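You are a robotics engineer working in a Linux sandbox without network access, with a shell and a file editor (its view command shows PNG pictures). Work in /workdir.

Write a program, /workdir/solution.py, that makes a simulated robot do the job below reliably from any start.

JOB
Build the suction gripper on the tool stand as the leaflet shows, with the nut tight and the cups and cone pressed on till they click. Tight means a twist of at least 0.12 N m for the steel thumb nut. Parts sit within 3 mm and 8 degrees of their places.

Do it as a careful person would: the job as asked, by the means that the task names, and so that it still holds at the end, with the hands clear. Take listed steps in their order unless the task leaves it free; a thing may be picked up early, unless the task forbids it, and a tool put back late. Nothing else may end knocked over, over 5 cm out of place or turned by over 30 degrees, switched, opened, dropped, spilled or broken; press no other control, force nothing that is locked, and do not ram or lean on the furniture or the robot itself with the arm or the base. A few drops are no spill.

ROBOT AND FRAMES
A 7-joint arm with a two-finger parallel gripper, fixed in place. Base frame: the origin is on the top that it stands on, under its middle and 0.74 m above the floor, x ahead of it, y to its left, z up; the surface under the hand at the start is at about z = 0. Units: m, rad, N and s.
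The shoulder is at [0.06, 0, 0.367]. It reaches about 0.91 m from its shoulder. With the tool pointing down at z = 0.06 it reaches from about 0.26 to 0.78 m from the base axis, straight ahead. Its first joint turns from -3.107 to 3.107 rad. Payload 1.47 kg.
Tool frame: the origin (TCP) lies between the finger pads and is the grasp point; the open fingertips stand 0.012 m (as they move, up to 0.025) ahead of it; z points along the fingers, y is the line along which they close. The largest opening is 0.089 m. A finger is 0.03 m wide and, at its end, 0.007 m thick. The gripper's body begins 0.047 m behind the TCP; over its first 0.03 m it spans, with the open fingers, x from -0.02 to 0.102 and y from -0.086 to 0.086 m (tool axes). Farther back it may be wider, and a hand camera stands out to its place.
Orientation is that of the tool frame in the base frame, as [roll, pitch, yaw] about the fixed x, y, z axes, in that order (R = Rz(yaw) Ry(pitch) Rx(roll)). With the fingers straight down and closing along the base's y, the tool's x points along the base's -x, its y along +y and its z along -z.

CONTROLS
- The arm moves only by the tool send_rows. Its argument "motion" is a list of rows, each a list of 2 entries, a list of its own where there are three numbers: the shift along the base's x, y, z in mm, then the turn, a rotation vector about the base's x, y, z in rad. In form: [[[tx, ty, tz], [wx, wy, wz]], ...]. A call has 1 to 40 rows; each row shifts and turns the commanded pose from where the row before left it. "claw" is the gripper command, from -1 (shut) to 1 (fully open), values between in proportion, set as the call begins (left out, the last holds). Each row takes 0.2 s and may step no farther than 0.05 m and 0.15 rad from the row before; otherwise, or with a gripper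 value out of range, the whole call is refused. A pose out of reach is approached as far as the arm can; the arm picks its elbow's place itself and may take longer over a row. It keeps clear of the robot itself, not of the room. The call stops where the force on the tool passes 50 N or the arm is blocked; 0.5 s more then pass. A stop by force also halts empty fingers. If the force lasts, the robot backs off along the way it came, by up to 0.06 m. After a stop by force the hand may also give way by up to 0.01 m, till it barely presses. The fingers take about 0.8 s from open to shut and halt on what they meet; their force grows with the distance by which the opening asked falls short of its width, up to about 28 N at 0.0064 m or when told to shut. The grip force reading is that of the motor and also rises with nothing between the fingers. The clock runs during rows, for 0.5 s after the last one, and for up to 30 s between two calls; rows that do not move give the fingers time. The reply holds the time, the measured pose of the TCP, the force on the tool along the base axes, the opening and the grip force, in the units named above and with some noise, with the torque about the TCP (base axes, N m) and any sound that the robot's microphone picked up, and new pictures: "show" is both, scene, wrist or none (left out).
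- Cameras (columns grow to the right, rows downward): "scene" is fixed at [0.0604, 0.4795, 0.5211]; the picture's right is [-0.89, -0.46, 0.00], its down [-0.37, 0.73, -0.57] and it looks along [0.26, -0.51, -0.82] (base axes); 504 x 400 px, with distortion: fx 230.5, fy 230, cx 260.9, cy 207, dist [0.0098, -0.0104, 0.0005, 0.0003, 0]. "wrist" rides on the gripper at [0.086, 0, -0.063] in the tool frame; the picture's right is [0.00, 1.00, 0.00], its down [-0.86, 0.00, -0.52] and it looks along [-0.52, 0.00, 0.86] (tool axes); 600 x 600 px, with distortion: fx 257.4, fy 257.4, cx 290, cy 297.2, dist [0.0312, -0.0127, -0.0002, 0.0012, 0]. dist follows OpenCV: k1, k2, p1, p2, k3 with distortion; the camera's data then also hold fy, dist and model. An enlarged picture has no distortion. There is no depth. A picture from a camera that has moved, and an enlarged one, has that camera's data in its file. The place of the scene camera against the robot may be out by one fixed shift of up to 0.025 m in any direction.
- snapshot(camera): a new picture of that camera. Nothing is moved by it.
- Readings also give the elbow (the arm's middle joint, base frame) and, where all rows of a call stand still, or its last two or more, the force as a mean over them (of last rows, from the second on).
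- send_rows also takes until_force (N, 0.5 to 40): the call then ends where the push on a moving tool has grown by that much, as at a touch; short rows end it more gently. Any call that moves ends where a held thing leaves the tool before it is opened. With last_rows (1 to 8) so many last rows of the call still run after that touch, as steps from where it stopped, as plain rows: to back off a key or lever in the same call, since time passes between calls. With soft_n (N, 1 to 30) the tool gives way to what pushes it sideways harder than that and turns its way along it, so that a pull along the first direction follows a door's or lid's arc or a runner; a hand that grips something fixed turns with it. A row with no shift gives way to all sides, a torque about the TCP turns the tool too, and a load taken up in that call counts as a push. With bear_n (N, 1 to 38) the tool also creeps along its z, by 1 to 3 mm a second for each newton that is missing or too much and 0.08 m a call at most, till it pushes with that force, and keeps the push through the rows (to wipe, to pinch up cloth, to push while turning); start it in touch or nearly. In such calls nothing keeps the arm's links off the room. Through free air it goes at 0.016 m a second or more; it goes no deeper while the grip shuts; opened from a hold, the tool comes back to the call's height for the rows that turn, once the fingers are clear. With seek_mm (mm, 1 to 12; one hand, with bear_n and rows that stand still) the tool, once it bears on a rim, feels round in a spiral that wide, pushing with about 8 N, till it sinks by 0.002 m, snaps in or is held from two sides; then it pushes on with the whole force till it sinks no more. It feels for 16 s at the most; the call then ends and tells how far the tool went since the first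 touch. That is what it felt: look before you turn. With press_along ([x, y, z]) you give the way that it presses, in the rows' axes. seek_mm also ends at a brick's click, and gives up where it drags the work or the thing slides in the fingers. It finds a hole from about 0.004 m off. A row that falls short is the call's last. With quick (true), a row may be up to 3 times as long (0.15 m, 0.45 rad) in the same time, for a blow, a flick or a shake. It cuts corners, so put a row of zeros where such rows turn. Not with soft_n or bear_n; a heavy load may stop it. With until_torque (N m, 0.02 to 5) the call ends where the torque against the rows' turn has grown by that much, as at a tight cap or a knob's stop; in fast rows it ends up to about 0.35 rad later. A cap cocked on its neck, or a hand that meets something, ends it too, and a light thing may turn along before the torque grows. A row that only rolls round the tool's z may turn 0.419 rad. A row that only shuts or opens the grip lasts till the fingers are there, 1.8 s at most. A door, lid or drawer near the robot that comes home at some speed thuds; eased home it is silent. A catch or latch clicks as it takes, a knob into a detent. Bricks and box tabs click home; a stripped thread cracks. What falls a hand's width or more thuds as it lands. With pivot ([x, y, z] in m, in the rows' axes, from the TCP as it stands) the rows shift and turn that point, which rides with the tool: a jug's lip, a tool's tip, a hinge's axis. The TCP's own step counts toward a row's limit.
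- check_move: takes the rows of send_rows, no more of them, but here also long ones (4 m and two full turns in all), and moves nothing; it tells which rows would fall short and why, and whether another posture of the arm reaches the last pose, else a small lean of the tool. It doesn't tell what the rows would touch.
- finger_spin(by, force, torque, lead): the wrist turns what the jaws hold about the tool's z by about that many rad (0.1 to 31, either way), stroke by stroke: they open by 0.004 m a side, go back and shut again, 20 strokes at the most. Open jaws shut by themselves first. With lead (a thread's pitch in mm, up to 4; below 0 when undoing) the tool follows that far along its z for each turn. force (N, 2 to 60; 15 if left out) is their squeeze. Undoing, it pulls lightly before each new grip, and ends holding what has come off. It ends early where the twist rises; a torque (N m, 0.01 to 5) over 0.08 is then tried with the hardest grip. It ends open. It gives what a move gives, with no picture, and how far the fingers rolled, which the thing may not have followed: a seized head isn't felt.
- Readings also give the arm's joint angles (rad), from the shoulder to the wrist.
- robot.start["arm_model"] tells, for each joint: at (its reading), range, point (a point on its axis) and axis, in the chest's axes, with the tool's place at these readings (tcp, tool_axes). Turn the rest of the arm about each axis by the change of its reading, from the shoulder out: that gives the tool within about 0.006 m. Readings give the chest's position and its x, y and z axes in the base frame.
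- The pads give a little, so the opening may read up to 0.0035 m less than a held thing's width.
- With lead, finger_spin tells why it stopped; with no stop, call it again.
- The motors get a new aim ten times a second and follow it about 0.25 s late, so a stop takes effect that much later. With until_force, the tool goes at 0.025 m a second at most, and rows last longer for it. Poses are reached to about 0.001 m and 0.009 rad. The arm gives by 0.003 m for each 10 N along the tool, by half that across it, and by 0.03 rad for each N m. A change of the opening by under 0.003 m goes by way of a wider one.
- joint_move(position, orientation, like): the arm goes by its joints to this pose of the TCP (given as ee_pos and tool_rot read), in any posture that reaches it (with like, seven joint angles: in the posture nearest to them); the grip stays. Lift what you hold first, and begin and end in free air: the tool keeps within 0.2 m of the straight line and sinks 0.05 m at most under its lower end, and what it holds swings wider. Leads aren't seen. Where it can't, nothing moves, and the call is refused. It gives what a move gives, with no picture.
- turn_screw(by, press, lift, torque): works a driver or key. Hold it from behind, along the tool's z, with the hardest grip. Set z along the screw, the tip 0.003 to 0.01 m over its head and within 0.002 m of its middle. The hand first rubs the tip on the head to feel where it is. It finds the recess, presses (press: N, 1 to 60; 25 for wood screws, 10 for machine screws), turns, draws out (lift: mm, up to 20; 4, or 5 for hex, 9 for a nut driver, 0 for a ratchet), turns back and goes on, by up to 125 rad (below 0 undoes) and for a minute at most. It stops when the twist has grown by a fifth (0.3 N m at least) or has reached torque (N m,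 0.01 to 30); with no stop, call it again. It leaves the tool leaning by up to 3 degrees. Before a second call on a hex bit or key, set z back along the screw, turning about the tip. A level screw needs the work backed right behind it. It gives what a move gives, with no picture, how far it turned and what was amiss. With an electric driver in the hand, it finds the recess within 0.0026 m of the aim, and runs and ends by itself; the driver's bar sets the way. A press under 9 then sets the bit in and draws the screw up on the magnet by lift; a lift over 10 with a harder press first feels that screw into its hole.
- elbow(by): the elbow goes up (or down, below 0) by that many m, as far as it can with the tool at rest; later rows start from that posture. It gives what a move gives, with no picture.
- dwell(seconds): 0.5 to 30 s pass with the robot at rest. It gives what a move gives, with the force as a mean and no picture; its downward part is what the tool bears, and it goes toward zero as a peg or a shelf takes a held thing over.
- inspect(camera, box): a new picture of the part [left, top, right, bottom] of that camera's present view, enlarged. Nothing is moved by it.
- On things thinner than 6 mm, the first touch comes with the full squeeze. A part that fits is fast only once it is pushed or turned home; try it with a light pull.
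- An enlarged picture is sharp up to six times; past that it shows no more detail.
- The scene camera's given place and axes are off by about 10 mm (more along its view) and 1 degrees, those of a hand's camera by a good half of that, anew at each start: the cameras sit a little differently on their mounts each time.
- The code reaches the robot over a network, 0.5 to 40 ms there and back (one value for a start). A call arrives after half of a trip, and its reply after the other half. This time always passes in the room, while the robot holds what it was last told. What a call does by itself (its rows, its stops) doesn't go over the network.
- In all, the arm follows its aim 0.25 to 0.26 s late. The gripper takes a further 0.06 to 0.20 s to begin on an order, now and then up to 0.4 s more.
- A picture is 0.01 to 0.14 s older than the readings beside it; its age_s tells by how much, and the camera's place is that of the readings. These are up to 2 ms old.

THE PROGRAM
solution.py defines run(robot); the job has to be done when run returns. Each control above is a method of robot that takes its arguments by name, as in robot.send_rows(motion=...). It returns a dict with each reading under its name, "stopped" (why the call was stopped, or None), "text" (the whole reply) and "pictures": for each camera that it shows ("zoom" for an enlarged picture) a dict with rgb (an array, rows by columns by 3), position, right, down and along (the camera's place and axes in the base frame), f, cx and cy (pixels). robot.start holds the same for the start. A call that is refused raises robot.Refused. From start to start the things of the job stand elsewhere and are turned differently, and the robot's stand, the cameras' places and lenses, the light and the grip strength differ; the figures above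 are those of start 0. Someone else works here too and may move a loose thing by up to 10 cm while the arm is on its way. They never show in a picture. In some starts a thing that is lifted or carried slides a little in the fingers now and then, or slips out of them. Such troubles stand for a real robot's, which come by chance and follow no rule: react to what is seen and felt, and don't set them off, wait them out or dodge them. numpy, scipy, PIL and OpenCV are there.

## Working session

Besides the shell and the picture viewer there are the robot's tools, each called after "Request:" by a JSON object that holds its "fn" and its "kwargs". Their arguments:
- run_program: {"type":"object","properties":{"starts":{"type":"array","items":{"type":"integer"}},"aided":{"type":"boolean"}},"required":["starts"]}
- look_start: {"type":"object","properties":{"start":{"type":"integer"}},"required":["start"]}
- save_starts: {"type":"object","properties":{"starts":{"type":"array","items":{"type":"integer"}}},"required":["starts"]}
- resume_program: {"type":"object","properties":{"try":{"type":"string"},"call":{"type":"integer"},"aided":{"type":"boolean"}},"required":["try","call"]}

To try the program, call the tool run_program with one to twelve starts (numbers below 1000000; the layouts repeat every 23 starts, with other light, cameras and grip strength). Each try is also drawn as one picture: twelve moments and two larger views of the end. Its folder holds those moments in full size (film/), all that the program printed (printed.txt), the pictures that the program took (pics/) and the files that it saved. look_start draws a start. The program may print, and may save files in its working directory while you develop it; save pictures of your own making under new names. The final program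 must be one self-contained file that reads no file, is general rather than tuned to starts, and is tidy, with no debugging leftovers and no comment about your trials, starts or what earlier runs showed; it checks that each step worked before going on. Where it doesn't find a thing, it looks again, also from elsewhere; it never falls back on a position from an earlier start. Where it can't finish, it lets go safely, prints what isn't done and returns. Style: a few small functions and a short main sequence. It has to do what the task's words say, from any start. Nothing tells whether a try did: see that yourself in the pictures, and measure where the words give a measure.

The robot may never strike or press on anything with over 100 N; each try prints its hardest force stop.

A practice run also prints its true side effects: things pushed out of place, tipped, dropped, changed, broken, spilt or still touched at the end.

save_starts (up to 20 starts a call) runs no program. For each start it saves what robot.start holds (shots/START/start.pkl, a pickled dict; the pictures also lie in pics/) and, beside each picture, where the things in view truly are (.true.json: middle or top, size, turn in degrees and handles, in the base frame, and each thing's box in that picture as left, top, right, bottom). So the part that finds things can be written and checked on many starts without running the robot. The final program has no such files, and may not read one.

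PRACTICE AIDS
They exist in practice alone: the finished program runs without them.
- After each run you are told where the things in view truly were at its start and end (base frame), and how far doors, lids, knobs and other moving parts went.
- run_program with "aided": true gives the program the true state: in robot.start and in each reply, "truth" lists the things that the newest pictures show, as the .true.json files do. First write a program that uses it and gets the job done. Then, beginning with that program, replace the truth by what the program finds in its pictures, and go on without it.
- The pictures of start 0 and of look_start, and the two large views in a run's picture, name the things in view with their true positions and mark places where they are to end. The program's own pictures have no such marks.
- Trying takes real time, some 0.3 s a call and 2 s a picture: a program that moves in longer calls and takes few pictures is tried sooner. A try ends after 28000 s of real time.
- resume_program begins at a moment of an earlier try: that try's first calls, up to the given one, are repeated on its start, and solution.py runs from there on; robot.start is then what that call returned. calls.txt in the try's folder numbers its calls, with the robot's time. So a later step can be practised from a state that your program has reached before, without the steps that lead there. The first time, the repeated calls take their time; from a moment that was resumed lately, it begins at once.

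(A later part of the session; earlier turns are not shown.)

```bash
cd /workdir && cat src/5_handle.py
```

```text
# ---------------------------------------------------------------- picking up and putting down

ALL_ROUND = range(0, 360, 10)


@dataclass
class Grip:
    """A spot to hold a part by (mm), how far the fingertips pass it, and the directions (degrees) of closing."""
    width: float
    height: float
    depth: float
    turns: range = ALL_ROUND
    off_axis: float = 0


# The first grip of each kind is the one to fit it with.
GRIPS = {
    "adapter": [Grip(50, 15, 9)],
    "cross": [Grip(62, 7, 4.5, range(45, 360, 90)), *[Grip(8, 30, 10, range(0, 360, 90), post) for post in (79, -79)]],
    "manifold": [Grip(56, 9, 6, [a for a in ALL_ROUND if 20 <= a % 90 <= 70]), Grip(56, 9, 4), Grip(56, 4, 4)],
    "nut": [Grip(24, 10, 5), Grip(24, 6, 2.5)],
    "bridge": [Grip(12, 21, 6, (90, 270)), Grip(12, 16, 4, (90, 270)), Grip(42, 20, 4, (0, 180)), Grip(42, 16, 4, (0, 180))],
    "sleeve": [Grip(16, 20, 8)],
    "cup": [Grip(27, 23, 11), Grip(26, 17, 4)],
    "cone": [Grip(16, 11.5, 7.5)],
}


@dataclass
class Grasp:
    """A pose of the tool at a part, the way to leave it by, and how the part is to lean when put down."""
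    cost: float
    T: np.ndarray
    width: float
    rough: bool = False
    way: np.ndarray = None
    ending: np.ndarray = None

    @property
    def opening(self):
        return self.width + 0.011

    def away(self, distance):
        return pose(self.way * distance) @ self.T


def cheapest_first(grasps):
    return sorted(grasps, key=lambda grasp: grasp.cost)


def awkwardness(T):
    *_, sideways, outwards, spin = posture(T)
    if abs(spin) > 2.95 or forearm(T) is None:
        return np.inf
    strain = max(0, abs(spin) + abs(sideways) - 2.4) + max(0, abs(sideways) - sideways_limit(T))
    return 2 * np.hypot(sideways, outwards) + abs(sideways) + 0.15 * abs(spin) + 12 * strain


def pinches(part, grips):
    """For each way of closing the fingers on a part: the spot, the line of closing, the width and the depth."""
    for grip in grips:
        for turn in np.radians(grip.turns):
            T = part.T @ turned(Z, turn)
            yield apply(T, (Y * grip.off_axis + Z * grip.height) * MM), T[:3, 0], grip.width * MM, grip.depth


def rough_pinches(part):
    """The same across the middle or an end of the part in any direction, leaving it to turn between the pads."""
    skin = part.skin - part.middle
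    for turn in np.radians(range(0, 360, 15)):
        y, x, _ = turned(Z, turn)[:3, :3].T
        for along in (0, (skin @ x).min() + 0.008, (skin @ x).max() - 0.008):
            across = skin[abs(skin @ x - along) < 0.008] @ y
            yield part.middle + x * along + y * (across.min() + across.max()) / 2, y, round(np.ptp(across), 3), 0


def grasps(part, for_fitting, rough=False):
    """Ways to take hold of a part, the easiest first. Only the cross is also fitted with a slanting hand."""
    found, grips = [], GRIPS[part.kind]
    pitches, asides = (0, 15, 22, 30, 40, 50, 60, -15, -30), (0, 4, -4, 8, -8, 11, -11, 13, -13)
    if for_fitting and part.kind != "cross":
        grips, pitches, asides = grips[:1], pitches[:1], asides[:5]
    if rough:
        asides = (0, 11, -11)
    for spot, y, width, depth in rough_pinches(part) if rough else pinches(part, grips):
        if abs(y[2]) > 0.45 or width > 0.07:
            continue
        upright, z = pose(spot), (y * y[2] - Z) / norm(y * y[2] - Z)
        upright[:3, :3] = np.c_[np.cross(y, z), y, z]
        for pitch in pitches:
            T = upright @ turned(Y, np.radians(pitch)) @ pose(-Z * fingertip(width))
            cost = awkwardness(T) + 8 * abs(y[2]) + 30 * norm((spot - part.middle)[:2]) + 8 * rough
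            for aside, past in itertools.product(asides, {depth, 2.5}):
                if cost < np.inf:
                    found.append(Grasp(cost + 0.06 * abs(aside) - 0.1 * past,
                                       T @ pose([aside * MM, 0, past * MM]), width, rough))
    return cheapest_first(found)


def free_way(grasp, part, clutter, room):
    """A direction in which the open hand can come to this grasp, and leave with the part; or None."""
    if lowest(grasp.T, grasp.width) < 0.0018 or clutter.gap(grasp.T, grasp.opening) < room:
        return None
    if Clutter([part]).gap(grasp.T, grasp.opening) < MM:
        return None
    held = Thing(part.kind, inv(grasp.T) @ part.T)
    for way in (Z, -grasp.T[:3, 2]):
        if all(clutter.gap(pose(way * d) @ grasp.T, grasp.opening, held) >= room for d in (0.015, 0.03, 0.045, 0.06)):
            return way
    return None


def righted(part, grasp, lean):
    """The part's pose after turning it about the line between the pads till it leans only that much."""
    y = grasp.T[:3, 1]
    sense = np.cross(part.T[:3, 2], Z) @ y if part.lean < 2.6 else 0.2 - grasp.T[2, 0]
    T = pose(turn=y * np.sign(sense) * (part.lean - lean)) @ part.T
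    return T if lean else pose(turn=swing(T[:3, 2], Z)) @ T


def fall(held, T, width):
    """From how high the held part, leaning as at T, must be let go to keep the hand off the table."""
    return max(0.0004, 0.002 - lowest(held.shape.resting(T) @ inv(held.T), width))


def relocations(part):
    """Grasps from which a part can be put down again, with how it then leans; the gentlest to upright first."""
    leans = (0, np.pi / 2, 1.9) if part.kind == "bridge" else (0, 0.15, 0.3, np.pi / 2, 1.9)
    leans = [lean for lean in leans if lean <= part.lean] + [part.lean] * bool(part.lean > 0.3)
    found, facing = [], (turned(Z, -bearing(part.middle)) @ part.T)[0, 2] < -0.9
    trials = [*itertools.product(grasps(part, False), leans), *itertools.product(grasps(part, False, True), [part.lean])]
    for grasp, lean in trials:
        T, held = righted(part, grasp, lean), Thing(part.kind, inv(grasp.T) @ part.T)
        tilt, height = norm(swing(-Z, (T @ inv(held.T))[:3, 2])), fall(held, T, grasp.width)
        if tilt < 1.1 and height < 0.008:
            left_to_do = np.interp(lean, (0, 0.3, np.pi / 2, np.pi), (0, 2, 10 if facing else 6, 20))
            found.append(replace(grasp, cost=grasp.cost + 2 * tilt + 500 * height + left_to_do, ending=T))
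    return cheapest_first(found)


class Hands:
    """Picks loose parts up, and sets them down elsewhere where they cannot be used as they lie."""

    def __init__(self, arm, table):
        self.arm, self.table, self.failed = arm, table, []

    def options(self, part, candidates, extra=()):
        """Those of the grasps that leave room for the hand, the roomy ones first."""
        clutter = self.table.clutter(part, extra=extra)
        trials = itertools.product(candidates, (0.004, 0.001))
        for grasp, room in sorted(trials, key=lambda trial: trial[0].cost - 1000 * trial[1]):
            if grasp.way is None:
                grasp.way = free_way(grasp, part, clutter, room)
                if grasp.way is not None:
                    yield grasp

    def pick(self, part, options):
        """Takes the part by the first grasp that the arm can reach. Returns that grasp, or None."""
        for grasp in options:
            if not any(norm((T - grasp.T)[:3, 3]) < 0.02 and norm(turn_between(T, grasp.T)) < 0.15 for T in self.failed):
                self.failed.append(grasp.T)
                if self.table.go(grasp.away(0.06), grasp.opening, [grasp.T]):
                    self.grip(part, grasp)
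                    self.failed.clear()
                    self.arm.move(grasp.away(0.06), step=0.015)
                    return grasp
        return None

    def grip(self, part, grasp):
        arm, table = self.arm, self.table
        view = table.picture(part.middle, 1.2 * part.shape.radius)
        view.hand = view.hand[:10]
        table.masked(view, "robot", *["build"] * bool(part.middle[2] < 0.05))
        in_view = ramp(view.shows(part.skin).mean(), 0.3, 0.9)
        seen = refine([view], part, (2, 2, 0, 0, 0, 2)) if in_view else part
        note("  grip", part, seen, posture(grasp.T), grasp.way, apply(inv(grasp.T), part.middle), truth(part.kind, part.middle))  #D
        if seen.score < 0.55 * part.score * in_view or norm(seen.middle - part.middle) > 0.004:
            raise Trouble(f"the {part.kind} is no longer where it was")
        grasp.T, part.T = seen.T @ inv(part.T) @ grasp.T, seen.T
        arm.settle(grasp.away(0.022), MM)
        arm.move(grasp.away(0.001), step=0.005, until_force=6)
        arm.settle(grasp.T, 0.7 * MM)
        arm.set_fingers(0)
        if arm.width < 0.004 if grasp.rough else abs(arm.width - grasp.width) > 0.004:
            arm.set_fingers(max(grasp.opening, arm.width + 0.009))
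            arm.move(grasp.away(0.06), step=0.015)
            raise Trouble(f"the fingers missed the {part.kind}")
        centred = pose(-Y * (inv(arm.T) @ grasp.T)[1, 3])
        held = Thing(part.kind, centred @ inv(arm.T) @ part.T, part.score)
        arm.held, arm.held_width = held, arm.width
        table.parts.remove(part)

    def free_spots(self, part):
        """Other places for a part in easy reach, those first that also leave room for a slanting hand."""
        table, clutter = self.table, self.table.clutter(part)
        spots = grid(SHOULDER, 0.76, 0.015)
        spots = spots[(table.inset(spots) > 0.035) & (span(spots) > 0.21)]
        from_stand, from_part = (norm(spots - t.middle * [1, 1, 0], axis=1) for t in (table.fixed["stand"], part))
        room = clutter.distance(spots + 0.01 * Z, 0.09)
        slant = 0.5 * Z - 0.87 * (spots - SHOULDER) * [1, 1, 0] / span(spots)[:, None]
        hand_room = np.min([clutter.distance(spots + d * slant, 0.09) for d in (0.1, 0.15, 0.2, 0.3)], axis=0)
        cost = 0.05 * from_part + 0.1 * from_stand + 0.2 * abs(span(spots) - 0.52) - room - hand_room
        cost += 2 * np.maximum([0.045 - room, 0.07 - table.inset(spots), 0.16 - from_stand, abs(span(spots) - 0.47) - 0.2,
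                                0.08 * (abs(bearing(spots.T)) - 1.8)], 0).sum(0)
        spots = spots[[k for k in np.argsort(cost) if room[k] > 0.032 and from_stand[k] > 0.135 and from_part[k] > 0.04]]
        while len(spots):
            yield spots[0]
            spots = spots[norm(spots - spots[0], axis=1) > 0.07]

    def landings(self, held, T, spots, width):
        """Poses of the tool that set the held part down on one of the spots, leaning as at T.

        A lying part is turned with its top towards the robot, from where it can be stood up next.
        """
        T, clutter = raised(held.shape.resting(T), fall(held, T, width)), self.table.clutter()
        x = (T @ inv(held.T))[:3, 0]
        poses = [turned(Z, spin - np.arctan2(x[1], x[0])) @ T for spin in np.linspace(-2, 2, 13)]
        for spot in spots:
            tools = [pose(spot, Z * bearing(spot)) @ T @ inv(held.T) for T in poses]
            for grasp in cheapest_first(Grasp(T[0, 2] + 0.3 * awkwardness(tool), tool, width) for T, tool in zip(poses, tools)):
                part = Thing(held.kind, grasp.T @ held.T)
                if grasp.cost < np.inf and clutter.distance(part.skin).min() > 0.015:
                    grasp.way = free_way(grasp, part, clutter, 0.005)
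                    if grasp.way is not None:
                        yield grasp

    def put_down(self, T, spots):
        """Sets the held part down, leaning as at T, on the first spot that proves free. Returns it there."""
        arm, table, held = self.arm, self.table, self.arm.held
        for spot in spots:
            landings = self.landings(held, T, [spot], arm.width)
            landing = next((way for way in landings if table.go(way.away(0.05), then=[way.T])), None)
            if landing:
                note("  put down", Thing(held.kind, landing.T @ held.T), posture(landing.T), fall(held, T, arm.width))  #D
                if self.lower(landing):
                    arm.let_go()
                    table.parts.append(Thing(held.kind, landing.T @ held.T))
                arm.move(landing.away(0.06), step=0.015)
                if not arm.held:
                    return table.parts[-1]
        raise Trouble(f"there is no room to put the {held.kind} down")

    def lower(self, landing):
        """Tells whether the held part came down to the table without meeting anything before."""
        with suppress(Trouble):
            self.arm.move(landing.away(0.012), step=0.005, until_force=4)
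            self.arm.settle(landing.away(0.009), MM)
            self.arm.move(landing.T, step=0.002, until_force=4)
            self.arm.settle(landing.T, 0.6 * MM)
        return self.arm.T[2, 3] < landing.T[2, 3] + 0.008 or not self.arm.held

    def relocate(self, part):
        """Moves a part to a free place, more upright if that can be done. Returns it there, or None."""
        def can_land(grasp):
            return any(self.landings(Thing(part.kind, inv(grasp.T) @ part.T), grasp.ending, spots, grasp.width))
        spots = list(itertools.islice(self.free_spots(part), 10))
        grasp = self.pick(part, filter(can_land, self.options(part, relocations(part))))
        return grasp and self.put_down(grasp.ending, spots)

    def fetch(self, kind):
        """Ends with an upright part of that kind held ready for fitting."""
        near = self.table.fixed["stand"].middle
        for _ in range(8):
            part = self.table.locate(kind, near)
            if part.lean < 0.25 and self.pick(part, self.options(part, grasps(part, True))):
                return
            near = self.make_way(part).middle
        raise Trouble(f"the {kind} could not be brought upright")

    def retake(self, part):
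        """Lifts a part that sits badly off the build."""
        clutter = self.table.clutter()
        self.table.parts.append(part)
        options = (replace(grasp, way=Z) for grasp in grasps(part, True))
        if not self.pick(part, (grasp for grasp in options if clutter.gap(grasp.T, grasp.opening) > MM)):
            raise Trouble(f"the {part.kind} sits badly and cannot be gripped")

    def make_way(self, part):
        """Relocates the part or, failing that, a neighbour that may be in the way."""
        for other in sorted(self.table.parts, key=lambda p: norm(p.middle - part.middle))[:4]:
            if norm(other.middle - part.middle) < 0.15:
                for fresh in [part] if other is part else self.table.study(other.middle, 0.015):
                    moved = self.relocate(fresh)
                    if moved:
                        return moved if other is part else part
        self.failed.clear()
        raise Trouble(f"the {part.kind} cannot be reached")
```

```bash
cd /workdir && cat src/6_job.py src/debug.py; cat mk.sh lg.sh
```

```text
# ---------------------------------------------------------------- the assembly

@dataclass(eq=False)
class Step:
    """A part's way onto the stand: the heights (mm) at which it meets its seat, is let go and ends."""
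    kind: str
    entry: float
    release: float
    height: float
    push: float
    radius: float = 0
    side: int = 0

    @property
    def T(self):
        return turned(Z, self.side * np.pi / 2) @ pose([self.radius * MM, 0, self.height * MM])

    def at(self, seated, height):
        return raised(seated, (height - self.height) * MM)


# The build only rests on the stand's peg, so the ends of the cross bear very little push (N).
SIDES = 0, 2, 1, 3
STEPS = [Step("adapter", 45, 34, 34, 6), Step("cross", 78, 56, 56, 6), Step("manifold", 78, 66, 66, 6),
         Step("nut", 105, 87, 79, 4),
         *[Step("bridge", 79, 68, 68, 4, 36, side) for side in SIDES],
         *[Step("sleeve", 106, 74, 66, 1.2, 79, side) for side in SIDES],
         *[Step("cup", 106, 99, 94, 1.2, 79, side) for side in SIDES],
         Step("cone", 105, 94.5, 94.5, 7)]
THREAD_PITCH, NUT_TORQUE = 1.25, 0.2


def assembled(steps):
    return Shape(*[(colour, apply(step.T, points)) for step in steps for colour, points in SHAPES[step.kind].pieces])


def twin(T, like, folds):
    """Of the poses that are the same as T by symmetry, the one turned most like the other."""
    R = inv(T) @ like
    yaw = np.arctan2(R[1, 0] - R[0, 1], R[0, 0] + R[1, 1])
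    return T @ turned(Z, yaw - (wrap(yaw, 2 * np.pi / folds) if folds else 0))


class Fitter:
    """Puts the parts on the stand, one by one."""

    def __init__(self, arm, table):
        self.arm, self.table, self.hands = arm, table, Hands(arm, table)
        self.begun, self.fastened, self.done, self.spun = set(), set(), [], False

    @property
    def base(self):
        return self.table.fixed.get("build", self.table.fixed["stand"])

    def clear_stand(self):
        """Moves away the parts that the growing build would keep the hand from."""
        last_steps = {step.kind: k for k, step in enumerate(STEPS) if k > 1}
        SHAPES.update({f"before {kind}": assembled(STEPS[:k]) for kind, k in last_steps.items()})

        def distance(part):
            return norm((part.middle - self.base.middle)[:2])

        def covered(part):
            build = [Thing(f"before {part.kind}", self.base.T @ turned(Z, turn)) for turn in (-0.04, 0.04)]
            return part.kind in last_steps and distance(part) < 0.25 and (
                distance(part) < 0.085 or part.lean > 0.25 or not any(self.hands.options(part, grasps(part, True), build)))
        for _ in range(12):
            parts = list(filter(covered, self.table.parts))
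            if not parts:
                return
            note("CLEAR", parts)  #D
            part = self.table.refresh(max(parts, key=distance))
            if part:
                self.hands.make_way(part)

    def hover(self, step):
        """Carries the held part to over its seat, clear of the posts."""
        arm, seat = self.arm, self.base.T @ step.T
        likes = [tool_pose(bearing(seat[:3, 3]), 0, 0, spin=spin) @ arm.held.T for spin in (0, 0.8, -0.8, 1.6, -1.6)]
        for T in sorted((twin(seat, like, arm.held.shape.folds) @ inv(arm.held.T) for like in likes), key=awkwardness):
            if self.table.go(step.at(T, 120 if self.done else 65), then=[T]):
                return
        raise Trouble(f"the {step.kind}'s seat cannot be reached")

    def line_up(self, step):
        """The tool's pose that seats the held part, from one view of both the part and the build."""
        arm, base = self.arm, self.base
        view = self.table.picture((2 * apply(arm.T, arm.held.middle) + base.middle) / 3, 0.075)
        view.hide(view.hand[:10:5] if step.kind == "cup" else [])
        part = find_in_fingers(view, Thing(step.kind, arm.T @ arm.held.T))
        arm.held = held = Thing(step.kind, inv(arm.T) @ part.T)
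        seen = refine([self.table.masked(view, extra=part.solids)], base, (2, 2, 0.3, 0, 0, 1.5))
        note("    base", base, off(seen, base, arm.T[:3, :3]))  #D
        return twin((seen if seen.score > 0.3 else base).T @ step.T, part.T, held.shape.folds) @ inv(held.T)

    def feel_down(self, step, seated):
        """Lowers the part in small steps, giving way sideways, till it bears. Tells whether it went on."""
        arm, stalls, clicks = self.arm, 0, self.arm.clicks
        arm.tare()
        for _ in range(45):
            height = step.height + (arm.T[2, 3] - seated[2, 3]) / MM
            bears = arm.force[2] > step.push
            stalls += bears
            note("      %.1f" % height, ((arm.T - seated)[:2, 3] / MM).round(1), arm.force.round(1))  #D
            if arm.clicks > clicks:
                self.fastened.add(step)
                return True
            if height < step.release + (1.5 if bears else -1) or stalls > 5:
                break
            sideways = arm.force * [1, 1, 0]
            shift = sideways / max(norm(sideways), 0.5 * step.push) * 0.4 * (norm(sideways) > 0.6)
            shift[2] = 0.4 if bears else -1.2 if height > step.entry - 4 or arm.force[2] > step.push / 2 else -3
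            shift[2] = max(shift[2], min(-1, step.release - height))
            arm.move(pose(shift * MM) @ arm.aim, rest=3)
        return height < step.entry - 5

    def insert(self, step):
        """Slides the held part on and lets go of it."""
        arm = self.arm
        self.begun.add(step)
        self.hover(step)
        seated = self.line_up(step)
        arm.move(placed(seated, np.r_[seated[:2, 3], arm.aim[2, 3]]))
        arm.move(step.at(seated, step.entry + 7), step=0.005, until_force=5)
        for aside in (0, 0, 1.5, -1.5):
            seated = self.line_up(step) @ pose(X * aside * MM)
            arm.settle(step.at(seated, step.entry + 2))
            if self.feel_down(step, seated):
                arm.let_go()
                return
            arm.move(placed(arm.aim, np.r_[arm.aim[:2, 3], step.at(seated, step.entry + 7)[2, 3]]), step=0.003)
        raise Trouble(f"the {step.kind} does not go on")

    def reach_over(self, step, height, width):
        """Brings the upright tool onto a seat's axis, with its fingertips at that height (mm)."""
        arm, point = self.arm, step.at(self.base.T @ step.T, height)[:3, 3] + Z * fingertip(width)
        if norm((arm.aim[:3, 3] - point)[:2]) > 0.012 or arm.aim[2, 2] > -0.98:
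            if not self.table.go(placed(tool_pose(bearing(point), 0, 0), point + 0.04 * Z), width):
                raise Trouble(f"the {step.kind} cannot be reached")
        arm.move(raised(arm.aim, max(0, point[2] - arm.aim[2, 3])), step=0.01)
        arm.settle(placed(pose(turn=swing(arm.aim[:3, 2], -Z)) @ arm.aim, point))

    def tighten(self, step, height):
        """Spins the nut down its thread, from that height (mm), till the twist rises. A retry loosens it first."""
        self.reach_over(step, height + 5, 0.033)
        if self.spun:
            self.arm.call("finger_spin", by=-2, force=60, lead=-THREAD_PITCH)
        self.spun = True
        for _ in range(6):
            stop = self.arm.call("finger_spin", by=31, lead=THREAD_PITCH, torque=NUT_TORQUE)
            note("    spin", self.arm.T[:3, 3], stop)  #D
            if stop:
                break
        if "torque asked for" not in (stop or ""):
            raise Trouble("the nut did not get tight")

    def press(self, step, height):
        """Pushes a part down from that height (mm) with the shut fingertips, till it clicks."""
        arm, clicks, size = self.arm, self.arm.clicks, SHAPES[step.kind].corners[:, 2].max() / MM
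        self.reach_over(step, height + size + 10, 0)
        arm.set_fingers(0)
        for most in (step.push + 2.5, step.push + 4):
            self.reach_over(step, height + size + 2, 0)
            arm.tare()
            for _ in range(int(height - step.height) + 14):
                if arm.clicks == clicks and arm.force[2] < most:
                    arm.move(raised(arm.aim, -MM), rest=2)
                    note("      press %.1f" % ((arm.T[2, 3] - fingertip(0)) / MM - size), arm.force.round(1))  #D
            arm.move(raised(arm.aim, 0.01), step=0.002)
            if arm.clicks > clicks:
                return
        raise Trouble(f"the {step.kind} did not click")

    def view_build(self):
        """Two views of the build, which also renew its pose."""
        table, base = self.table, self.base
        views = [table.masked(table.look(apply(base.T, Z * 0.08), 0.105, 0.26, spin)) for spin in table.sides()]
        seen = refine(views, base, (2, 2, 0.3, 0, 0, 2))
        note("  build", base, off(seen, base, np.eye(3)))  #D
        if seen.score > 0.3:
            base.T = raised(seen.T, -seen.T[2, 3])
        return views

    def sight(self, step, views):
        """The step's part if it is seen on or over its seat, else None."""
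        seat = self.base.T @ step.T
        found = [refine(views, Thing(step.kind, step.at(seat, height)), (3, 3, 3, 3, 3, 5))
                 for height in np.arange(step.height, step.entry + 2, 3.5)]
        note("  sight", step.kind, [off(part, Thing(step.kind, seat), np.eye(3)) for part in found[:1] + best_first(found)[:1]], off(None, Thing(step.kind, seat), np.eye(3)))  #D
        return next((part for part in best_first(found) if part.score > 0.35), None)

    def is_seated(self, step, part):
        due = Thing(step.kind, self.base.T @ step.T)
        return part is not None and norm(part.middle - due.middle) < 0.003 and part.lean < 0.1

    def install(self, step):
        """Does what is left of a step, and checks it."""
        note("STEP", step)  #D
        arm, table = self.arm, self.table
        fasten = {"nut": self.tighten, "cup": self.press, "cone": self.press}.get(step.kind)
        part = self.sight(step, self.view_build()) if step in self.begun else None
        if not self.is_seated(step, part):
            self.fastened.discard(step)
            if not part or not fasten or part.lean > 0.1:
                self.hands.retake(part) if part else self.hands.fetch(step.kind)
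                self.insert(step)
                part = None
        if fasten and step not in self.fastened:
            fasten(step, part.T[2, 3] / MM if part else step.release)
            self.fastened.add(step)
        arm.move(raised(arm.aim, 0.05), step=0.012)
        if not self.is_seated(step, self.sight(step, self.view_build())):
            raise Trouble(f"the {step.kind} is not in its place")
        self.done.append(step)
        table.wanted[step.kind] -= 1
        SHAPES["build"], table.fixed["build"] = assembled(self.done), Thing("build", self.base.T)

    def back_off(self):
        """Gets the hand clear and empty, and looks for a part that has fallen."""
        arm = self.arm
        with suppress(Trouble):
            if arm.lost is not None:
                arm.let_go()
            arm.move(pose(-0.05 * arm.aim[:3, 2]) @ arm.aim, step=0.012)
        for _ in range(3):
            with suppress(Trouble):
                if arm.held:
                    part = Thing(arm.held.kind, arm.T @ arm.held.T)
                    self.hands.put_down(part.T, self.hands.free_spots(part))
        if arm.held:
            self.abandon()
        if arm.lost is not None:
            place, arm.lost = arm.lost, None
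            with suppress(Trouble):
                self.table.look_around(place)

    def abandon(self):
        """Lowers a part that no place was found for till it touches, and leaves it there."""
        arm = self.arm
        with suppress(Trouble):
            arm.move(raised(arm.aim, -lowest(arm.aim, arm.width)), step=0.003, until_force=3)
        with suppress(Trouble):
            arm.lost = arm.T[:3, 3]
            arm.let_go()
            arm.move(raised(arm.aim, 0.08), step=0.012)

    def persist(self, action, *arguments):
        """Tries an action again after setbacks. Tells whether it worked."""
        for _ in range(6):
            try:
                action(*arguments)
                return True
            except Trouble as trouble:
                print("Setback:", trouble)
                note("SETBACK", trouble)  #D
            self.back_off()
        return False


def run(robot):
    arm = Arm(robot)
    table = Table(arm)
    fitter = Fitter(arm, table)
    if fitter.persist(table.overview) and fitter.persist(table.survey):
        fitter.persist(fitter.clear_stand)
        for step in STEPS:
            if not fitter.persist(fitter.install, step):
                break
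    left = [step.kind for step in STEPS if step not in fitter.done]
    print("Not fitted: " + ", ".join(left) if left else "The suction gripper is built.")
    note("DONE", len(fitter.done))  #D


# ---- development hooks
import pickle, time, traceback
np.set_printoptions(precision=4, suppress=True, linewidth=200, legacy='1.25')
_LOG = open('log.txt', 'w'); _PICS = open('views.pkl', 'wb'); _S = dict(n=0, truth=[], t0=time.time(), all={})
def note(*a): print(*a, file=_LOG, flush=True)
def keep(view, reply, table):
    _S['n'] += 1; _S['truth'] = reply.get('truth', []); p = dict(reply['pictures']['zoom']); p['rgb'] = cv2.imencode('.png', p['rgb'])[1]
    a = table.arm
    pickle.dump(dict(n=_S['n'], pic=p, gains=table.gains, mount=table.lens.mount, build=SHAPES.get('build') and SHAPES['build'].pieces, T=a.T, width=a.width, truth=_S['truth'], mat=table.mat, held=a.held and (a.held.kind, a.held.T),
                     fixed={k: t.T for k, t in table.fixed.items()}, parts=[(t.kind, t.T) for t in table.parts], wanted=dict(table.wanted)), _PICS); _PICS.flush()
    note('   [pic %d t=%.0f real=%.0f q=%s]' % (_S['n'], a.reply['clock'], time.time() - _S['t0'], np.round(a.reply['joint angles'], 1).tolist()))
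def truth(kind, p):
    c = [t for t in _S['truth'] if t['name'].endswith(kind)]
    if not c: return None
    t = min(c, key=lambda t: norm(t['centre'] - p)); return (t['centre'], t['yaw'], t['tilt'])
def off(t, e, axes):
    if t is None:
        c = truth(e.kind, e.middle)
        return c and norm(c[0] - e.middle) < .02 and '[%.1f %.1f %.1f] tilt %d' % (*((c[0] - e.middle) @ axes / MM), c[2])
    return '[%.1f %.1f %.1f | %.1f %.1f %.1f] %.2f' % (*((t.middle - e.middle) @ axes / MM), *np.degrees(turn_between(e.T, t.T) @ axes), t.score)
Thing.__repr__ = lambda t: '%s(%.1f %.1f %.1f y%.1f l%.1f s%.2f)' % (t.kind, *(t.middle * 1000), np.degrees(np.arctan2(t.T[1, 0], t.T[0, 0])), np.degrees(t.lean), t.score)
_run = run
def run(robot):
    try: _run(robot)
    except Exception: note(traceback.format_exc()); raise
    note('END real %.0f' % (time.time() - _S['t0']))
#!/bin/bash
# mk.sh [final | extra.py]
cd /workdir
if [ "$1" = final ]; then cat src/[1-9]*.py | grep -v '#D$' > solution.py; else cat src/[1-9]*.py $1 src/debug.py > solution.py; fi
python3 -m py_compile solution.py && wc -l solution.py
#!/bin/bash
# lg.sh RUN pattern before after [max]
grep -v "^      \|tare" runs/$1/log.txt | grep -m${5:-1} -B$3 -A$4 "$2" | cut -c1-${W:-230}
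```

Request:
{"fn": "run_program", "kwargs": {"starts": [5,22,29,0,8,13,16,18], "aided": true}}

```text
start 5: the program ran to its end; ended at 1980 s after 1321 calls; force stops 0; side effects: none; picture: runs/023_start5/film.png
truly, at the start (base frame, m): wrist adapter middle [0.482, -0.102, 0.036], turned 114.0 degrees; gripper cross middle [0.562, -0.256, 0.025], turned -36.0 degrees; vacuum manifold middle [0.402, -0.201, 0.007], turned 125.0 degrees; filter sleeve middle [0.21, -0.027, 0.013], turned -145.0 degrees; air bridge middle [0.213, 0.201, 0.014], turned 139.0 degrees; filter sleeve middle [0.325, 0.107, 0.013], turned 162.0 degrees; air bridge middle [0.065, 0.269, 0.014], turned 69.0 degrees; filter sleeve middle [0.3, -0.185, 0.013], turned 124.0 degrees; air bridge middle [0.437, 0.117, 0.014], turned 130.0 degrees; filter sleeve middle [0.29, 0.356, 0.013], turned -76.0 degrees; air bridge middle [0.419, 0.207, 0.014], turned -72.0 degrees; steel thumb nut middle [0.701, -0.319, 0.007], turned -77.0 degrees; centring cone middle [0.734, -0.277, 0.014], turned 24.0 degrees; suction cup middle [0.408, -0.085, 0.015], turned -32.0 degrees; suction cup middle [0.307, -0.119, 0.015], turned -91.0 degrees; suction cup middle [0.271, -0.08, 0.015], turned -149.0 degrees
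truly, at the end (base frame, m): wrist adapter middle [0.359, -0.013, 0.07], turned 135.0 degrees; gripper cross middle [0.359, -0.013, 0.081], turned -45.0 degrees; vacuum manifold middle [0.359, -0.013, 0.073], turned 135.0 degrees; filter sleeve middle [0.304, 0.044, 0.079], turned -68.0 degrees; air bridge middle [0.334, 0.013, 0.082], turned -45.0 degrees; filter sleeve middle [0.415, 0.043, 0.079], turned 153.0 degrees; air bridge middle [0.385, -0.038, 0.082], turned -45.0 degrees; filter sleeve middle [0.303, -0.068, 0.079], turned 153.0 degrees; air bridge middle [0.385, 0.013, 0.082], turned -136.0 degrees; filter sleeve middle [0.415, -0.069, 0.079], turned -146.0 degrees; air bridge middle [0.334, -0.038, 0.082], turned -135.0 degrees; steel thumb nut middle [0.359, -0.013, 0.086], turned -58.0 degrees; centring cone middle [0.734, -0.277, 0.014], turned 24.0 degrees; suction cup middle [0.48, -0.316, 0.015], turned 125.0 degrees; suction cup middle [0.303, -0.068, 0.108], turned -76.0 degrees; suction cup middle [0.661, -0.087, 0.012], turned 170.0 degrees
Setback: the part slipped out of the fingers
Setback: the part slipped out of the fingers
Setback: the fingers missed the manifold
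Setback: the cup's seat cannot be reached
Setback: the cup's seat cannot be reached
Setback: the cup's seat cannot be reached
Setback: the cup's seat cannot be reached
Setback: the cup's seat cannot be reached
Setback: the cup's seat cannot be reached
Not fitted: cup, cup, cone

start 22: the program ran to its end; ended at 1843 s after 1232 calls; force stops 0; side effects: none; picture: runs/023_start22/film.png
truly, at the start (base frame, m): wrist adapter middle [0.36, -0.777, 0.036], turned -75.0 degrees; gripper cross middle [0.222, -0.598, 0.025], turned 176.0 degrees; vacuum manifold middle [0.413, -0.465, 0.007], turned -25.0 degrees; filter sleeve middle [0.375, 0.094, 0.013], turned 166.0 degrees; air bridge middle [0.147, -0.465, 0.014], turned 103.0 degrees; filter sleeve middle [0.341, 0.043, 0.013], turned 84.0 degrees; air bridge middle [0.353, -0.369, 0.014], turned 122.0 degrees; filter sleeve middle [0.282, -0.08, 0.013], turned 106.0 degrees; air bridge middle [0.389, -0.28, 0.014], turned 102.0 degrees; filter sleeve middle [0.3, -0.228, 0.013], turned 75.0 degrees; air bridge middle [0.32, -0.273, 0.014], turned -36.0 degrees; steel thumb nut middle [0.423, -0.543, 0.007], turned 28.0 degrees; centring cone middle [0.36, -0.535, 0.014], turned 7.0 degrees; suction cup middle [0.132, -0.361, 0.015], turned -118.0 degrees; suction cup middle [0.431, -0.048, 0.015], turned -70.0 degrees; suction cup middle [0.285, -0.402, 0.025], turned 115.0 degrees
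truly, at the end (base frame, m): wrist adapter middle [0.245, -0.363, 0.07], turned -89.0 degrees; gripper cross middle [0.245, -0.363, 0.081], turned -180.0 degrees; vacuum manifold middle [0.245, -0.363, 0.073], turned 0.0 degrees; filter sleeve middle [0.245, -0.442, 0.079], turned 78.0 degrees; air bridge middle [0.209, -0.363, 0.082], turned -179.0 degrees; filter sleeve middle [0.244, -0.284, 0.079], turned 22.0 degrees; air bridge middle [0.245, -0.327, 0.082], turned 92.0 degrees; filter sleeve middle [0.166, -0.363, 0.079], turned 50.0 degrees; air bridge middle [0.245, -0.399, 0.082], turned 91.0 degrees; filter sleeve middle [0.324, -0.363, 0.079], turned 71.0 degrees; air bridge middle [0.281, -0.363, 0.082], turned 1.0 degrees; steel thumb nut middle [0.245, -0.363, 0.086], turned 19.0 degrees; centring cone middle [0.245, -0.363, 0.108], turned 5.0 degrees; suction cup middle [0.244, -0.284, 0.108], turned -94.0 degrees; suction cup middle [0.245, -0.442, 0.108], turned -127.0 degrees; suction cup middle [0.324, -0.362, 0.108], turned 121.0 degrees
Setback: the fingers missed the cup
The suction gripper is built.

start 29: the program ran to its end; ended at 1692 s after 1109 calls; force stops 0; side effects: none; picture: runs/023_start29/film.png
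truly, at the start (base frame, m): wrist adapter middle [0.364, -0.455, 0.036], turned -61.0 degrees; gripper cross middle [0.17, -0.747, 0.025], turned -175.0 degrees; vacuum manifold middle [0.264, -0.558, 0.007], turned -141.0 degrees; filter sleeve middle [0.198, -0.54, 0.013], turned -41.0 degrees; air bridge middle [0.275, -0.478, 0.014], turned -180.0 degrees; filter sleeve middle [0.278, -0.44, 0.013], turned 165.0 degrees; air bridge middle [0.248, -0.134, 0.014], turned -118.0 degrees; filter sleeve middle [0.182, -0.258, 0.013], turned -128.0 degrees; air bridge middle [0.393, -0.261, 0.014], turned -56.0 degrees; filter sleeve middle [0.261, -0.28, 0.013], turned -28.0 degrees; air bridge middle [0.269, -0.328, 0.014], turned 0.0 degrees; steel thumb nut middle [0.394, -0.67, 0.007], turned 51.0 degrees; centring cone middle [0.391, -0.724, 0.014], turned -68.0 degrees; suction cup middle [0.394, -0.046, 0.015], turned 63.0 degrees; suction cup middle [0.32, -0.372, 0.015], turned 64.0 degrees; suction cup middle [0.243, -0.233, 0.015], turned -137.0 degrees
truly, at the end (base frame, m): wrist adapter middle [0.195, -0.413, 0.07], turned -90.0 degrees; gripper cross middle [0.195, -0.413, 0.081], turned -90.0 degrees; vacuum manifold middle [0.195, -0.413, 0.073], turned 180.0 degrees; filter sleeve middle [0.116, -0.413, 0.079], turned -48.0 degrees; air bridge middle [0.159, -0.412, 0.082], turned 180.0 degrees; filter sleeve middle [0.275, -0.413, 0.079], turned -178.0 degrees; air bridge middle [0.195, -0.449, 0.082], turned 90.0 degrees; filter sleeve middle [0.195, -0.492, 0.079], turned -153.0 degrees; air bridge middle [0.196, -0.377, 0.082], turned -90.0 degrees; filter sleeve middle [0.196, -0.334, 0.079], turned -39.0 degrees; air bridge middle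 [0.231, -0.413, 0.082], turned -1.0 degrees; steel thumb nut middle [0.195, -0.413, 0.086], turned -16.0 degrees; centring cone middle [0.195, -0.413, 0.108], turned -167.0 degrees; suction cup middle [0.195, -0.492, 0.108], turned -3.0 degrees; suction cup middle [0.274, -0.413, 0.108], turned 59.0 degrees; suction cup middle [0.116, -0.413, 0.108], turned -167.0 degrees
Setback: the sleeve is no longer where it was
The suction gripper is built.

start 0: the program ran to its end; ended at 1647 s after 1068 calls; force stops 0; side effects: none; picture: runs/023_start0/film.png
truly, at the start (base frame, m): wrist adapter middle [0.475, 0.331, 0.036], turned 120.0 degrees; gripper cross middle [0.561, 0.177, 0.025], turned -84.0 degrees; vacuum manifold middle [0.667, 0.335, 0.007], turned -11.0 degrees; filter sleeve middle [0.033, 0.426, 0.013], turned -150.0 degrees; air bridge middle [0.23, 0.418, 0.014], turned -163.0 degrees; filter sleeve middle [0.434, 0.088, 0.013], turned 82.0 degrees; air bridge middle [0.261, 0.35, 0.014], turned 152.0 degrees; filter sleeve middle [-0.057, 0.228, 0.013], turned 163.0 degrees; air bridge middle [-0.056, 0.371, 0.014], turned 88.0 degrees; filter sleeve middle [0.082, 0.311, 0.013], turned -78.0 degrees; air bridge middle [0.32, 0.375, 0.014], turned -152.0 degrees; steel thumb nut middle [0.489, 0.42, 0.007], turned 135.0 degrees; centring cone middle [0.654, 0.402, 0.014], turned 76.0 degrees; suction cup middle [0.319, 0.124, 0.015], turned 22.0 degrees; suction cup middle [0.405, 0.196, 0.025], turned -153.0 degrees; suction cup middle [0.397, 0.27, 0.025], turned 177.0 degrees
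truly, at the end (base frame, m): wrist adapter middle [0.363, 0.245, 0.07], turned 89.0 degrees; gripper cross middle [0.363, 0.245, 0.081], turned -91.0 degrees; vacuum manifold middle [0.363, 0.245, 0.073], turned -1.0 degrees; filter sleeve middle [0.364, 0.324, 0.079], turned 159.0 degrees; air bridge middle [0.363, 0.281, 0.082], turned -92.0 degrees; filter sleeve middle [0.442, 0.244, 0.079], turned 100.0 degrees; air bridge middle [0.327, 0.246, 0.082], turned -1.0 degrees; filter sleeve middle [0.362, 0.166, 0.079], turned 106.0 degrees; air bridge middle [0.362, 0.209, 0.082], turned 89.0 degrees; filter sleeve middle [0.284, 0.247, 0.079], turned -123.0 degrees; air bridge middle [0.399, 0.245, 0.082], turned 179.0 degrees; steel thumb nut middle [0.363, 0.245, 0.086], turned 123.0 degrees; centring cone middle [0.363, 0.245, 0.108], turned 81.0 degrees; suction cup middle [0.442, 0.244, 0.108], turned 31.0 degrees; suction cup middle [0.284, 0.246, 0.108], turned -137.0 degrees; suction cup middle [0.364, 0.324, 0.108], turned -167.0 degrees
Setback: the fingers missed the nut
The suction gripper is built.

start 8: the program ran to its end; ended at 1618 s after 1151 calls; force stops 0; side effects: none; picture: runs/023_start8/film.png
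truly, at the start (base frame, m): wrist adapter middle [0.338, -0.237, 0.036], turned 132.0 degrees; gripper cross middle [0.692, -0.374, 0.025], turned -86.0 degrees; vacuum manifold middle [0.628, -0.144, 0.007], turned 12.0 degrees; filter sleeve middle [0.59, -0.048, 0.013], turned -117.0 degrees; air bridge middle [0.531, -0.055, 0.014], turned 93.0 degrees; filter sleeve middle [0.566, -0.097, 0.013], turned 4.0 degrees; air bridge middle [0.252, -0.167, 0.014], turned -141.0 degrees; filter sleeve middle [0.239, 0.24, 0.013], turned -53.0 degrees; air bridge middle [0.206, 0.154, 0.014], turned -175.0 degrees; filter sleeve middle [0.391, 0.182, 0.013], turned -40.0 degrees; air bridge middle [0.442, 0.02, 0.014], turned -45.0 degrees; steel thumb nut middle [0.547, -0.184, 0.007], turned -164.0 degrees; centring cone middle [0.444, -0.315, 0.014], turned -34.0 degrees; suction cup middle [0.161, 0.22, 0.015], turned 109.0 degrees; suction cup middle [0.388, -0.202, 0.015], turned -113.0 degrees; suction cup middle [0.415, -0.118, 0.025], turned -84.0 degrees
truly, at the end (base frame, m): wrist adapter middle [0.43, -0.154, 0.07], turned 133.0 degrees; gripper cross middle [0.43, -0.154, 0.081], turned -48.0 degrees; vacuum manifold middle [0.43, -0.154, 0.073], turned 43.0 degrees; filter sleeve middle [0.372, -0.207, 0.079], turned -130.0 degrees; air bridge middle [0.456, -0.13, 0.082], turned -138.0 degrees; filter sleeve middle [0.487, -0.101, 0.079], turned 4.0 degrees; air bridge middle [0.405, -0.128, 0.082], turned 132.0 degrees; filter sleeve middle [0.483, -0.212, 0.079], turned -128.0 degrees; air bridge middle [0.454, -0.181, 0.082], turned 132.0 degrees; filter sleeve middle [0.376, -0.096, 0.079], turned -83.0 degrees; air bridge middle [0.403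, -0.178, 0.082], turned 42.0 degrees; steel thumb nut middle [0.43, -0.154, 0.086], turned 156.0 degrees; centring cone middle [0.392, -0.378, 0.014], turned -21.0 degrees; suction cup middle [0.483, -0.212, 0.108], turned 73.0 degrees; suction cup middle [0.371, -0.207, 0.108], turned 167.0 degrees; suction cup middle [0.376, -0.096, 0.108], turned -48.0 degrees
Setback: the cone is no longer where it was
Setback: no cone was found
Setback: no cone was found
Setback: no cone was found
Setback: no cone was found
Setback: no cone was found
Not fitted: cone

start 13: the program ran to its end; ended at 2006 s after 1361 calls; force stops 0; side effects: none; picture: runs/023_start13/film.png
truly, at the start (base frame, m): wrist adapter middle [0.53, 0.027, 0.036], turned -81.0 degrees; gripper cross middle [0.61, -0.296, 0.025], turned 69.0 degrees; vacuum manifold middle [0.616, -0.015, 0.007], turned -143.0 degrees; filter sleeve middle [0.433, -0.085, 0.013], turned -169.0 degrees; air bridge middle [0.321, 0.294, 0.014], turned -152.0 degrees; filter sleeve middle [0.262, 0.056, 0.013], turned -142.0 degrees; air bridge middle [0.387, 0.11, 0.014], turned 11.0 degrees; filter sleeve middle [0.079, 0.327, 0.013], turned -173.0 degrees; air bridge middle [0.252, -0.006, 0.014], turned 118.0 degrees; filter sleeve middle [-0.006, 0.269, 0.013], turned -87.0 degrees; air bridge middle [0.186, 0.346, 0.014], turned -163.0 degrees; steel thumb nut middle [0.587, -0.101, 0.007], turned -172.0 degrees; centring cone middle [0.703, -0.117, 0.014], turned -171.0 degrees; suction cup middle [0.178, 0.111, 0.025], turned 11.0 degrees; suction cup middle [0.305, -0.101, 0.015], turned 108.0 degrees; suction cup middle [0.307, 0.101, 0.015], turned 95.0 degrees
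truly, at the end (base frame, m): wrist adapter middle [0.359, -0.012, 0.07], turned -134.0 degrees; gripper cross middle [0.359, -0.012, 0.081], turned 138.0 degrees; vacuum manifold middle [0.359, -0.013, 0.073], turned -132.0 degrees; filter sleeve middle [0.411, 0.046, 0.079], turned -138.0 degrees; air bridge middle [0.332, 0.012, 0.082], turned 138.0 degrees; filter sleeve middle [0.306, -0.071, 0.079], turned -176.0 degrees; air bridge middle [0.383, 0.014, 0.082], turned 48.0 degrees; filter sleeve middle [0.3, 0.04, 0.079], turned 71.0 degrees; air bridge middle [0.335, -0.039, 0.082], turned 49.0 degrees; filter sleeve middle [0.417, -0.065, 0.079], turned 161.0 degrees; air bridge middle [0.385, -0.036, 0.082], turned 138.0 degrees; steel thumb nut middle [0.359, -0.012, 0.086], turned -161.0 degrees; centring cone middle [0.359, -0.012, 0.108], turned -130.0 degrees; suction cup middle [0.3, 0.04, 0.108], turned 4.0 degrees; suction cup middle [0.411, 0.046, 0.108], turned 137.0 degrees; suction cup middle [0.306, -0.071, 0.108], turned 70.0 degrees
Setback: the cone did not click
The suction gripper is built.

start 16: the program ran to its end; ended at 1716 s after 1143 calls; force stops 0; side effects: none; picture: runs/023_start16/film.png
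truly, at the start (base frame, m): wrist adapter middle [0.389, 0.161, 0.036], turned 165.0 degrees; gripper cross middle [0.479, -0.23, 0.025], turned 26.0 degrees; vacuum manifold middle [0.496, 0.05, 0.007], turned 112.0 degrees; filter sleeve middle [0.033, 0.304, 0.013], turned -47.0 degrees; air bridge middle [0.279, -0.144, 0.014], turned -20.0 degrees; filter sleeve middle [0.255, -0.016, 0.013], turned 3.0 degrees; air bridge middle [0.282, 0.136, 0.014], turned 161.0 degrees; filter sleeve middle [0.137, 0.387, 0.013], turned -31.0 degrees; air bridge middle [0.326, 0.294, 0.014], turned -77.0 degrees; filter sleeve middle [0.26, 0.359, 0.013], turned 114.0 degrees; air bridge middle [0.137, 0.326, 0.014], turned -101.0 degrees; steel thumb nut middle [0.736, -0.114, 0.007], turned -71.0 degrees; centring cone middle [0.595, -0.031, 0.014], turned 170.0 degrees; suction cup middle [0.271, 0.046, 0.015], turned -53.0 degrees; suction cup middle [0.457, 0.121, 0.015], turned -37.0 degrees; suction cup middle [0.363, -0.115, 0.015], turned -27.0 degrees
truly, at the end (base frame, m): wrist adapter middle [0.359, -0.012, 0.07], turned 134.0 degrees; gripper cross middle [0.359, -0.012, 0.081], turned 43.0 degrees; vacuum manifold middle [0.359, -0.012, 0.073], turned 134.0 degrees; filter sleeve middle [0.306, 0.046, 0.079], turned 130.0 degrees; air bridge middle [0.385, 0.012, 0.082], turned 42.0 degrees; filter sleeve middle [0.417, 0.041, 0.079], turned 14.0 degrees; air bridge middle [0.332, -0.037, 0.082], turned -138.0 degrees; filter sleeve middle [0.412, -0.071, 0.079], turned -127.0 degrees; air bridge middle [0.334, 0.014, 0.082], turned 131.0 degrees; filter sleeve middle [0.301, -0.065, 0.079], turned 39.0 degrees; air bridge middle [0.383, -0.039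, 0.082], turned 132.0 degrees; steel thumb nut middle [0.359, -0.012, 0.086], turned -61.0 degrees; centring cone middle [0.359, -0.012, 0.108], turned 176.0 degrees; suction cup middle [0.306, 0.046, 0.108], turned -105.0 degrees; suction cup middle [0.301, -0.066, 0.108], turned -12.0 degrees; suction cup middle [0.417, 0.041, 0.108], turned 76.0 degrees
Setback: the sleeve's seat cannot be reached
The suction gripper is built.

start 18: the program ran to its end; ended at 1565 s after 1067 calls; force stops 0; side effects: none; picture: runs/023_start18/film.png
truly, at the start (base frame, m): wrist adapter middle [0.742, -0.213, 0.036], turned 94.0 degrees; gripper cross middle [0.524, -0.197, 0.025], turned -28.0 degrees; vacuum manifold middle [0.643, -0.065, 0.007], turned -141.0 degrees; filter sleeve middle [0.219, 0.235, 0.013], turned -5.0 degrees; air bridge middle [0.373, 0.058, 0.014], turned 171.0 degrees; filter sleeve middle [0.53, 0.058, 0.013], turned 161.0 degrees; air bridge middle [0.255, 0.316, 0.014], turned 9.0 degrees; filter sleeve middle [0.347, -0.035, 0.013], turned -104.0 degrees; air bridge middle [0.287, -0.133, 0.014], turned 40.0 degrees; filter sleeve middle [0.321, 0.305, 0.013], turned -52.0 degrees; air bridge middle [0.475, 0.12, 0.014], turned 131.0 degrees; steel thumb nut middle [0.471, 0.013, 0.007], turned -147.0 degrees; centring cone middle [0.625, -0.311, 0.014], turned 87.0 degrees; suction cup middle [0.242, -0.069, 0.015], turned 42.0 degrees; suction cup middle [0.308, -0.059, 0.015], turned -142.0 degrees; suction cup middle [0.431, 0.079, 0.015], turned -86.0 degrees
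truly, at the end (base frame, m): wrist adapter middle [0.43, -0.083, 0.07], turned 135.0 degrees; gripper cross middle [0.43, -0.083, 0.081], turned -44.0 degrees; vacuum manifold middle [0.43, -0.083, 0.073], turned -134.0 degrees; filter sleeve middle [0.373, -0.028, 0.079], turned -56.0 degrees; air bridge middle [0.454, -0.057, 0.082], turned -134.0 degrees; filter sleeve middle [0.484, -0.026, 0.079], turned 144.0 degrees; air bridge middle [0.456, -0.108, 0.082], turned -45.0 degrees; filter sleeve middle [0.375, -0.14, 0.079], turned -123.0 degrees; air bridge middle [0.405, -0.109, 0.082], turned 46.0 degrees; filter sleeve middle [0.487, -0.138, 0.079], turned -118.0 degrees; air bridge middle [0.404, -0.058, 0.082], turned 136.0 degrees; steel thumb nut middle [0.43, -0.083, 0.086], turned -108.0 degrees; centring cone middle [0.43, -0.083, 0.108], turned 102.0 degrees; suction cup middle [0.375, -0.14, 0.108], turned 42.0 degrees; suction cup middle [0.484, -0.026, 0.108], turned 166.0 degrees; suction cup middle [0.373, -0.028, 0.108], turned -105.0 degrees
The suction gripper is built.
```

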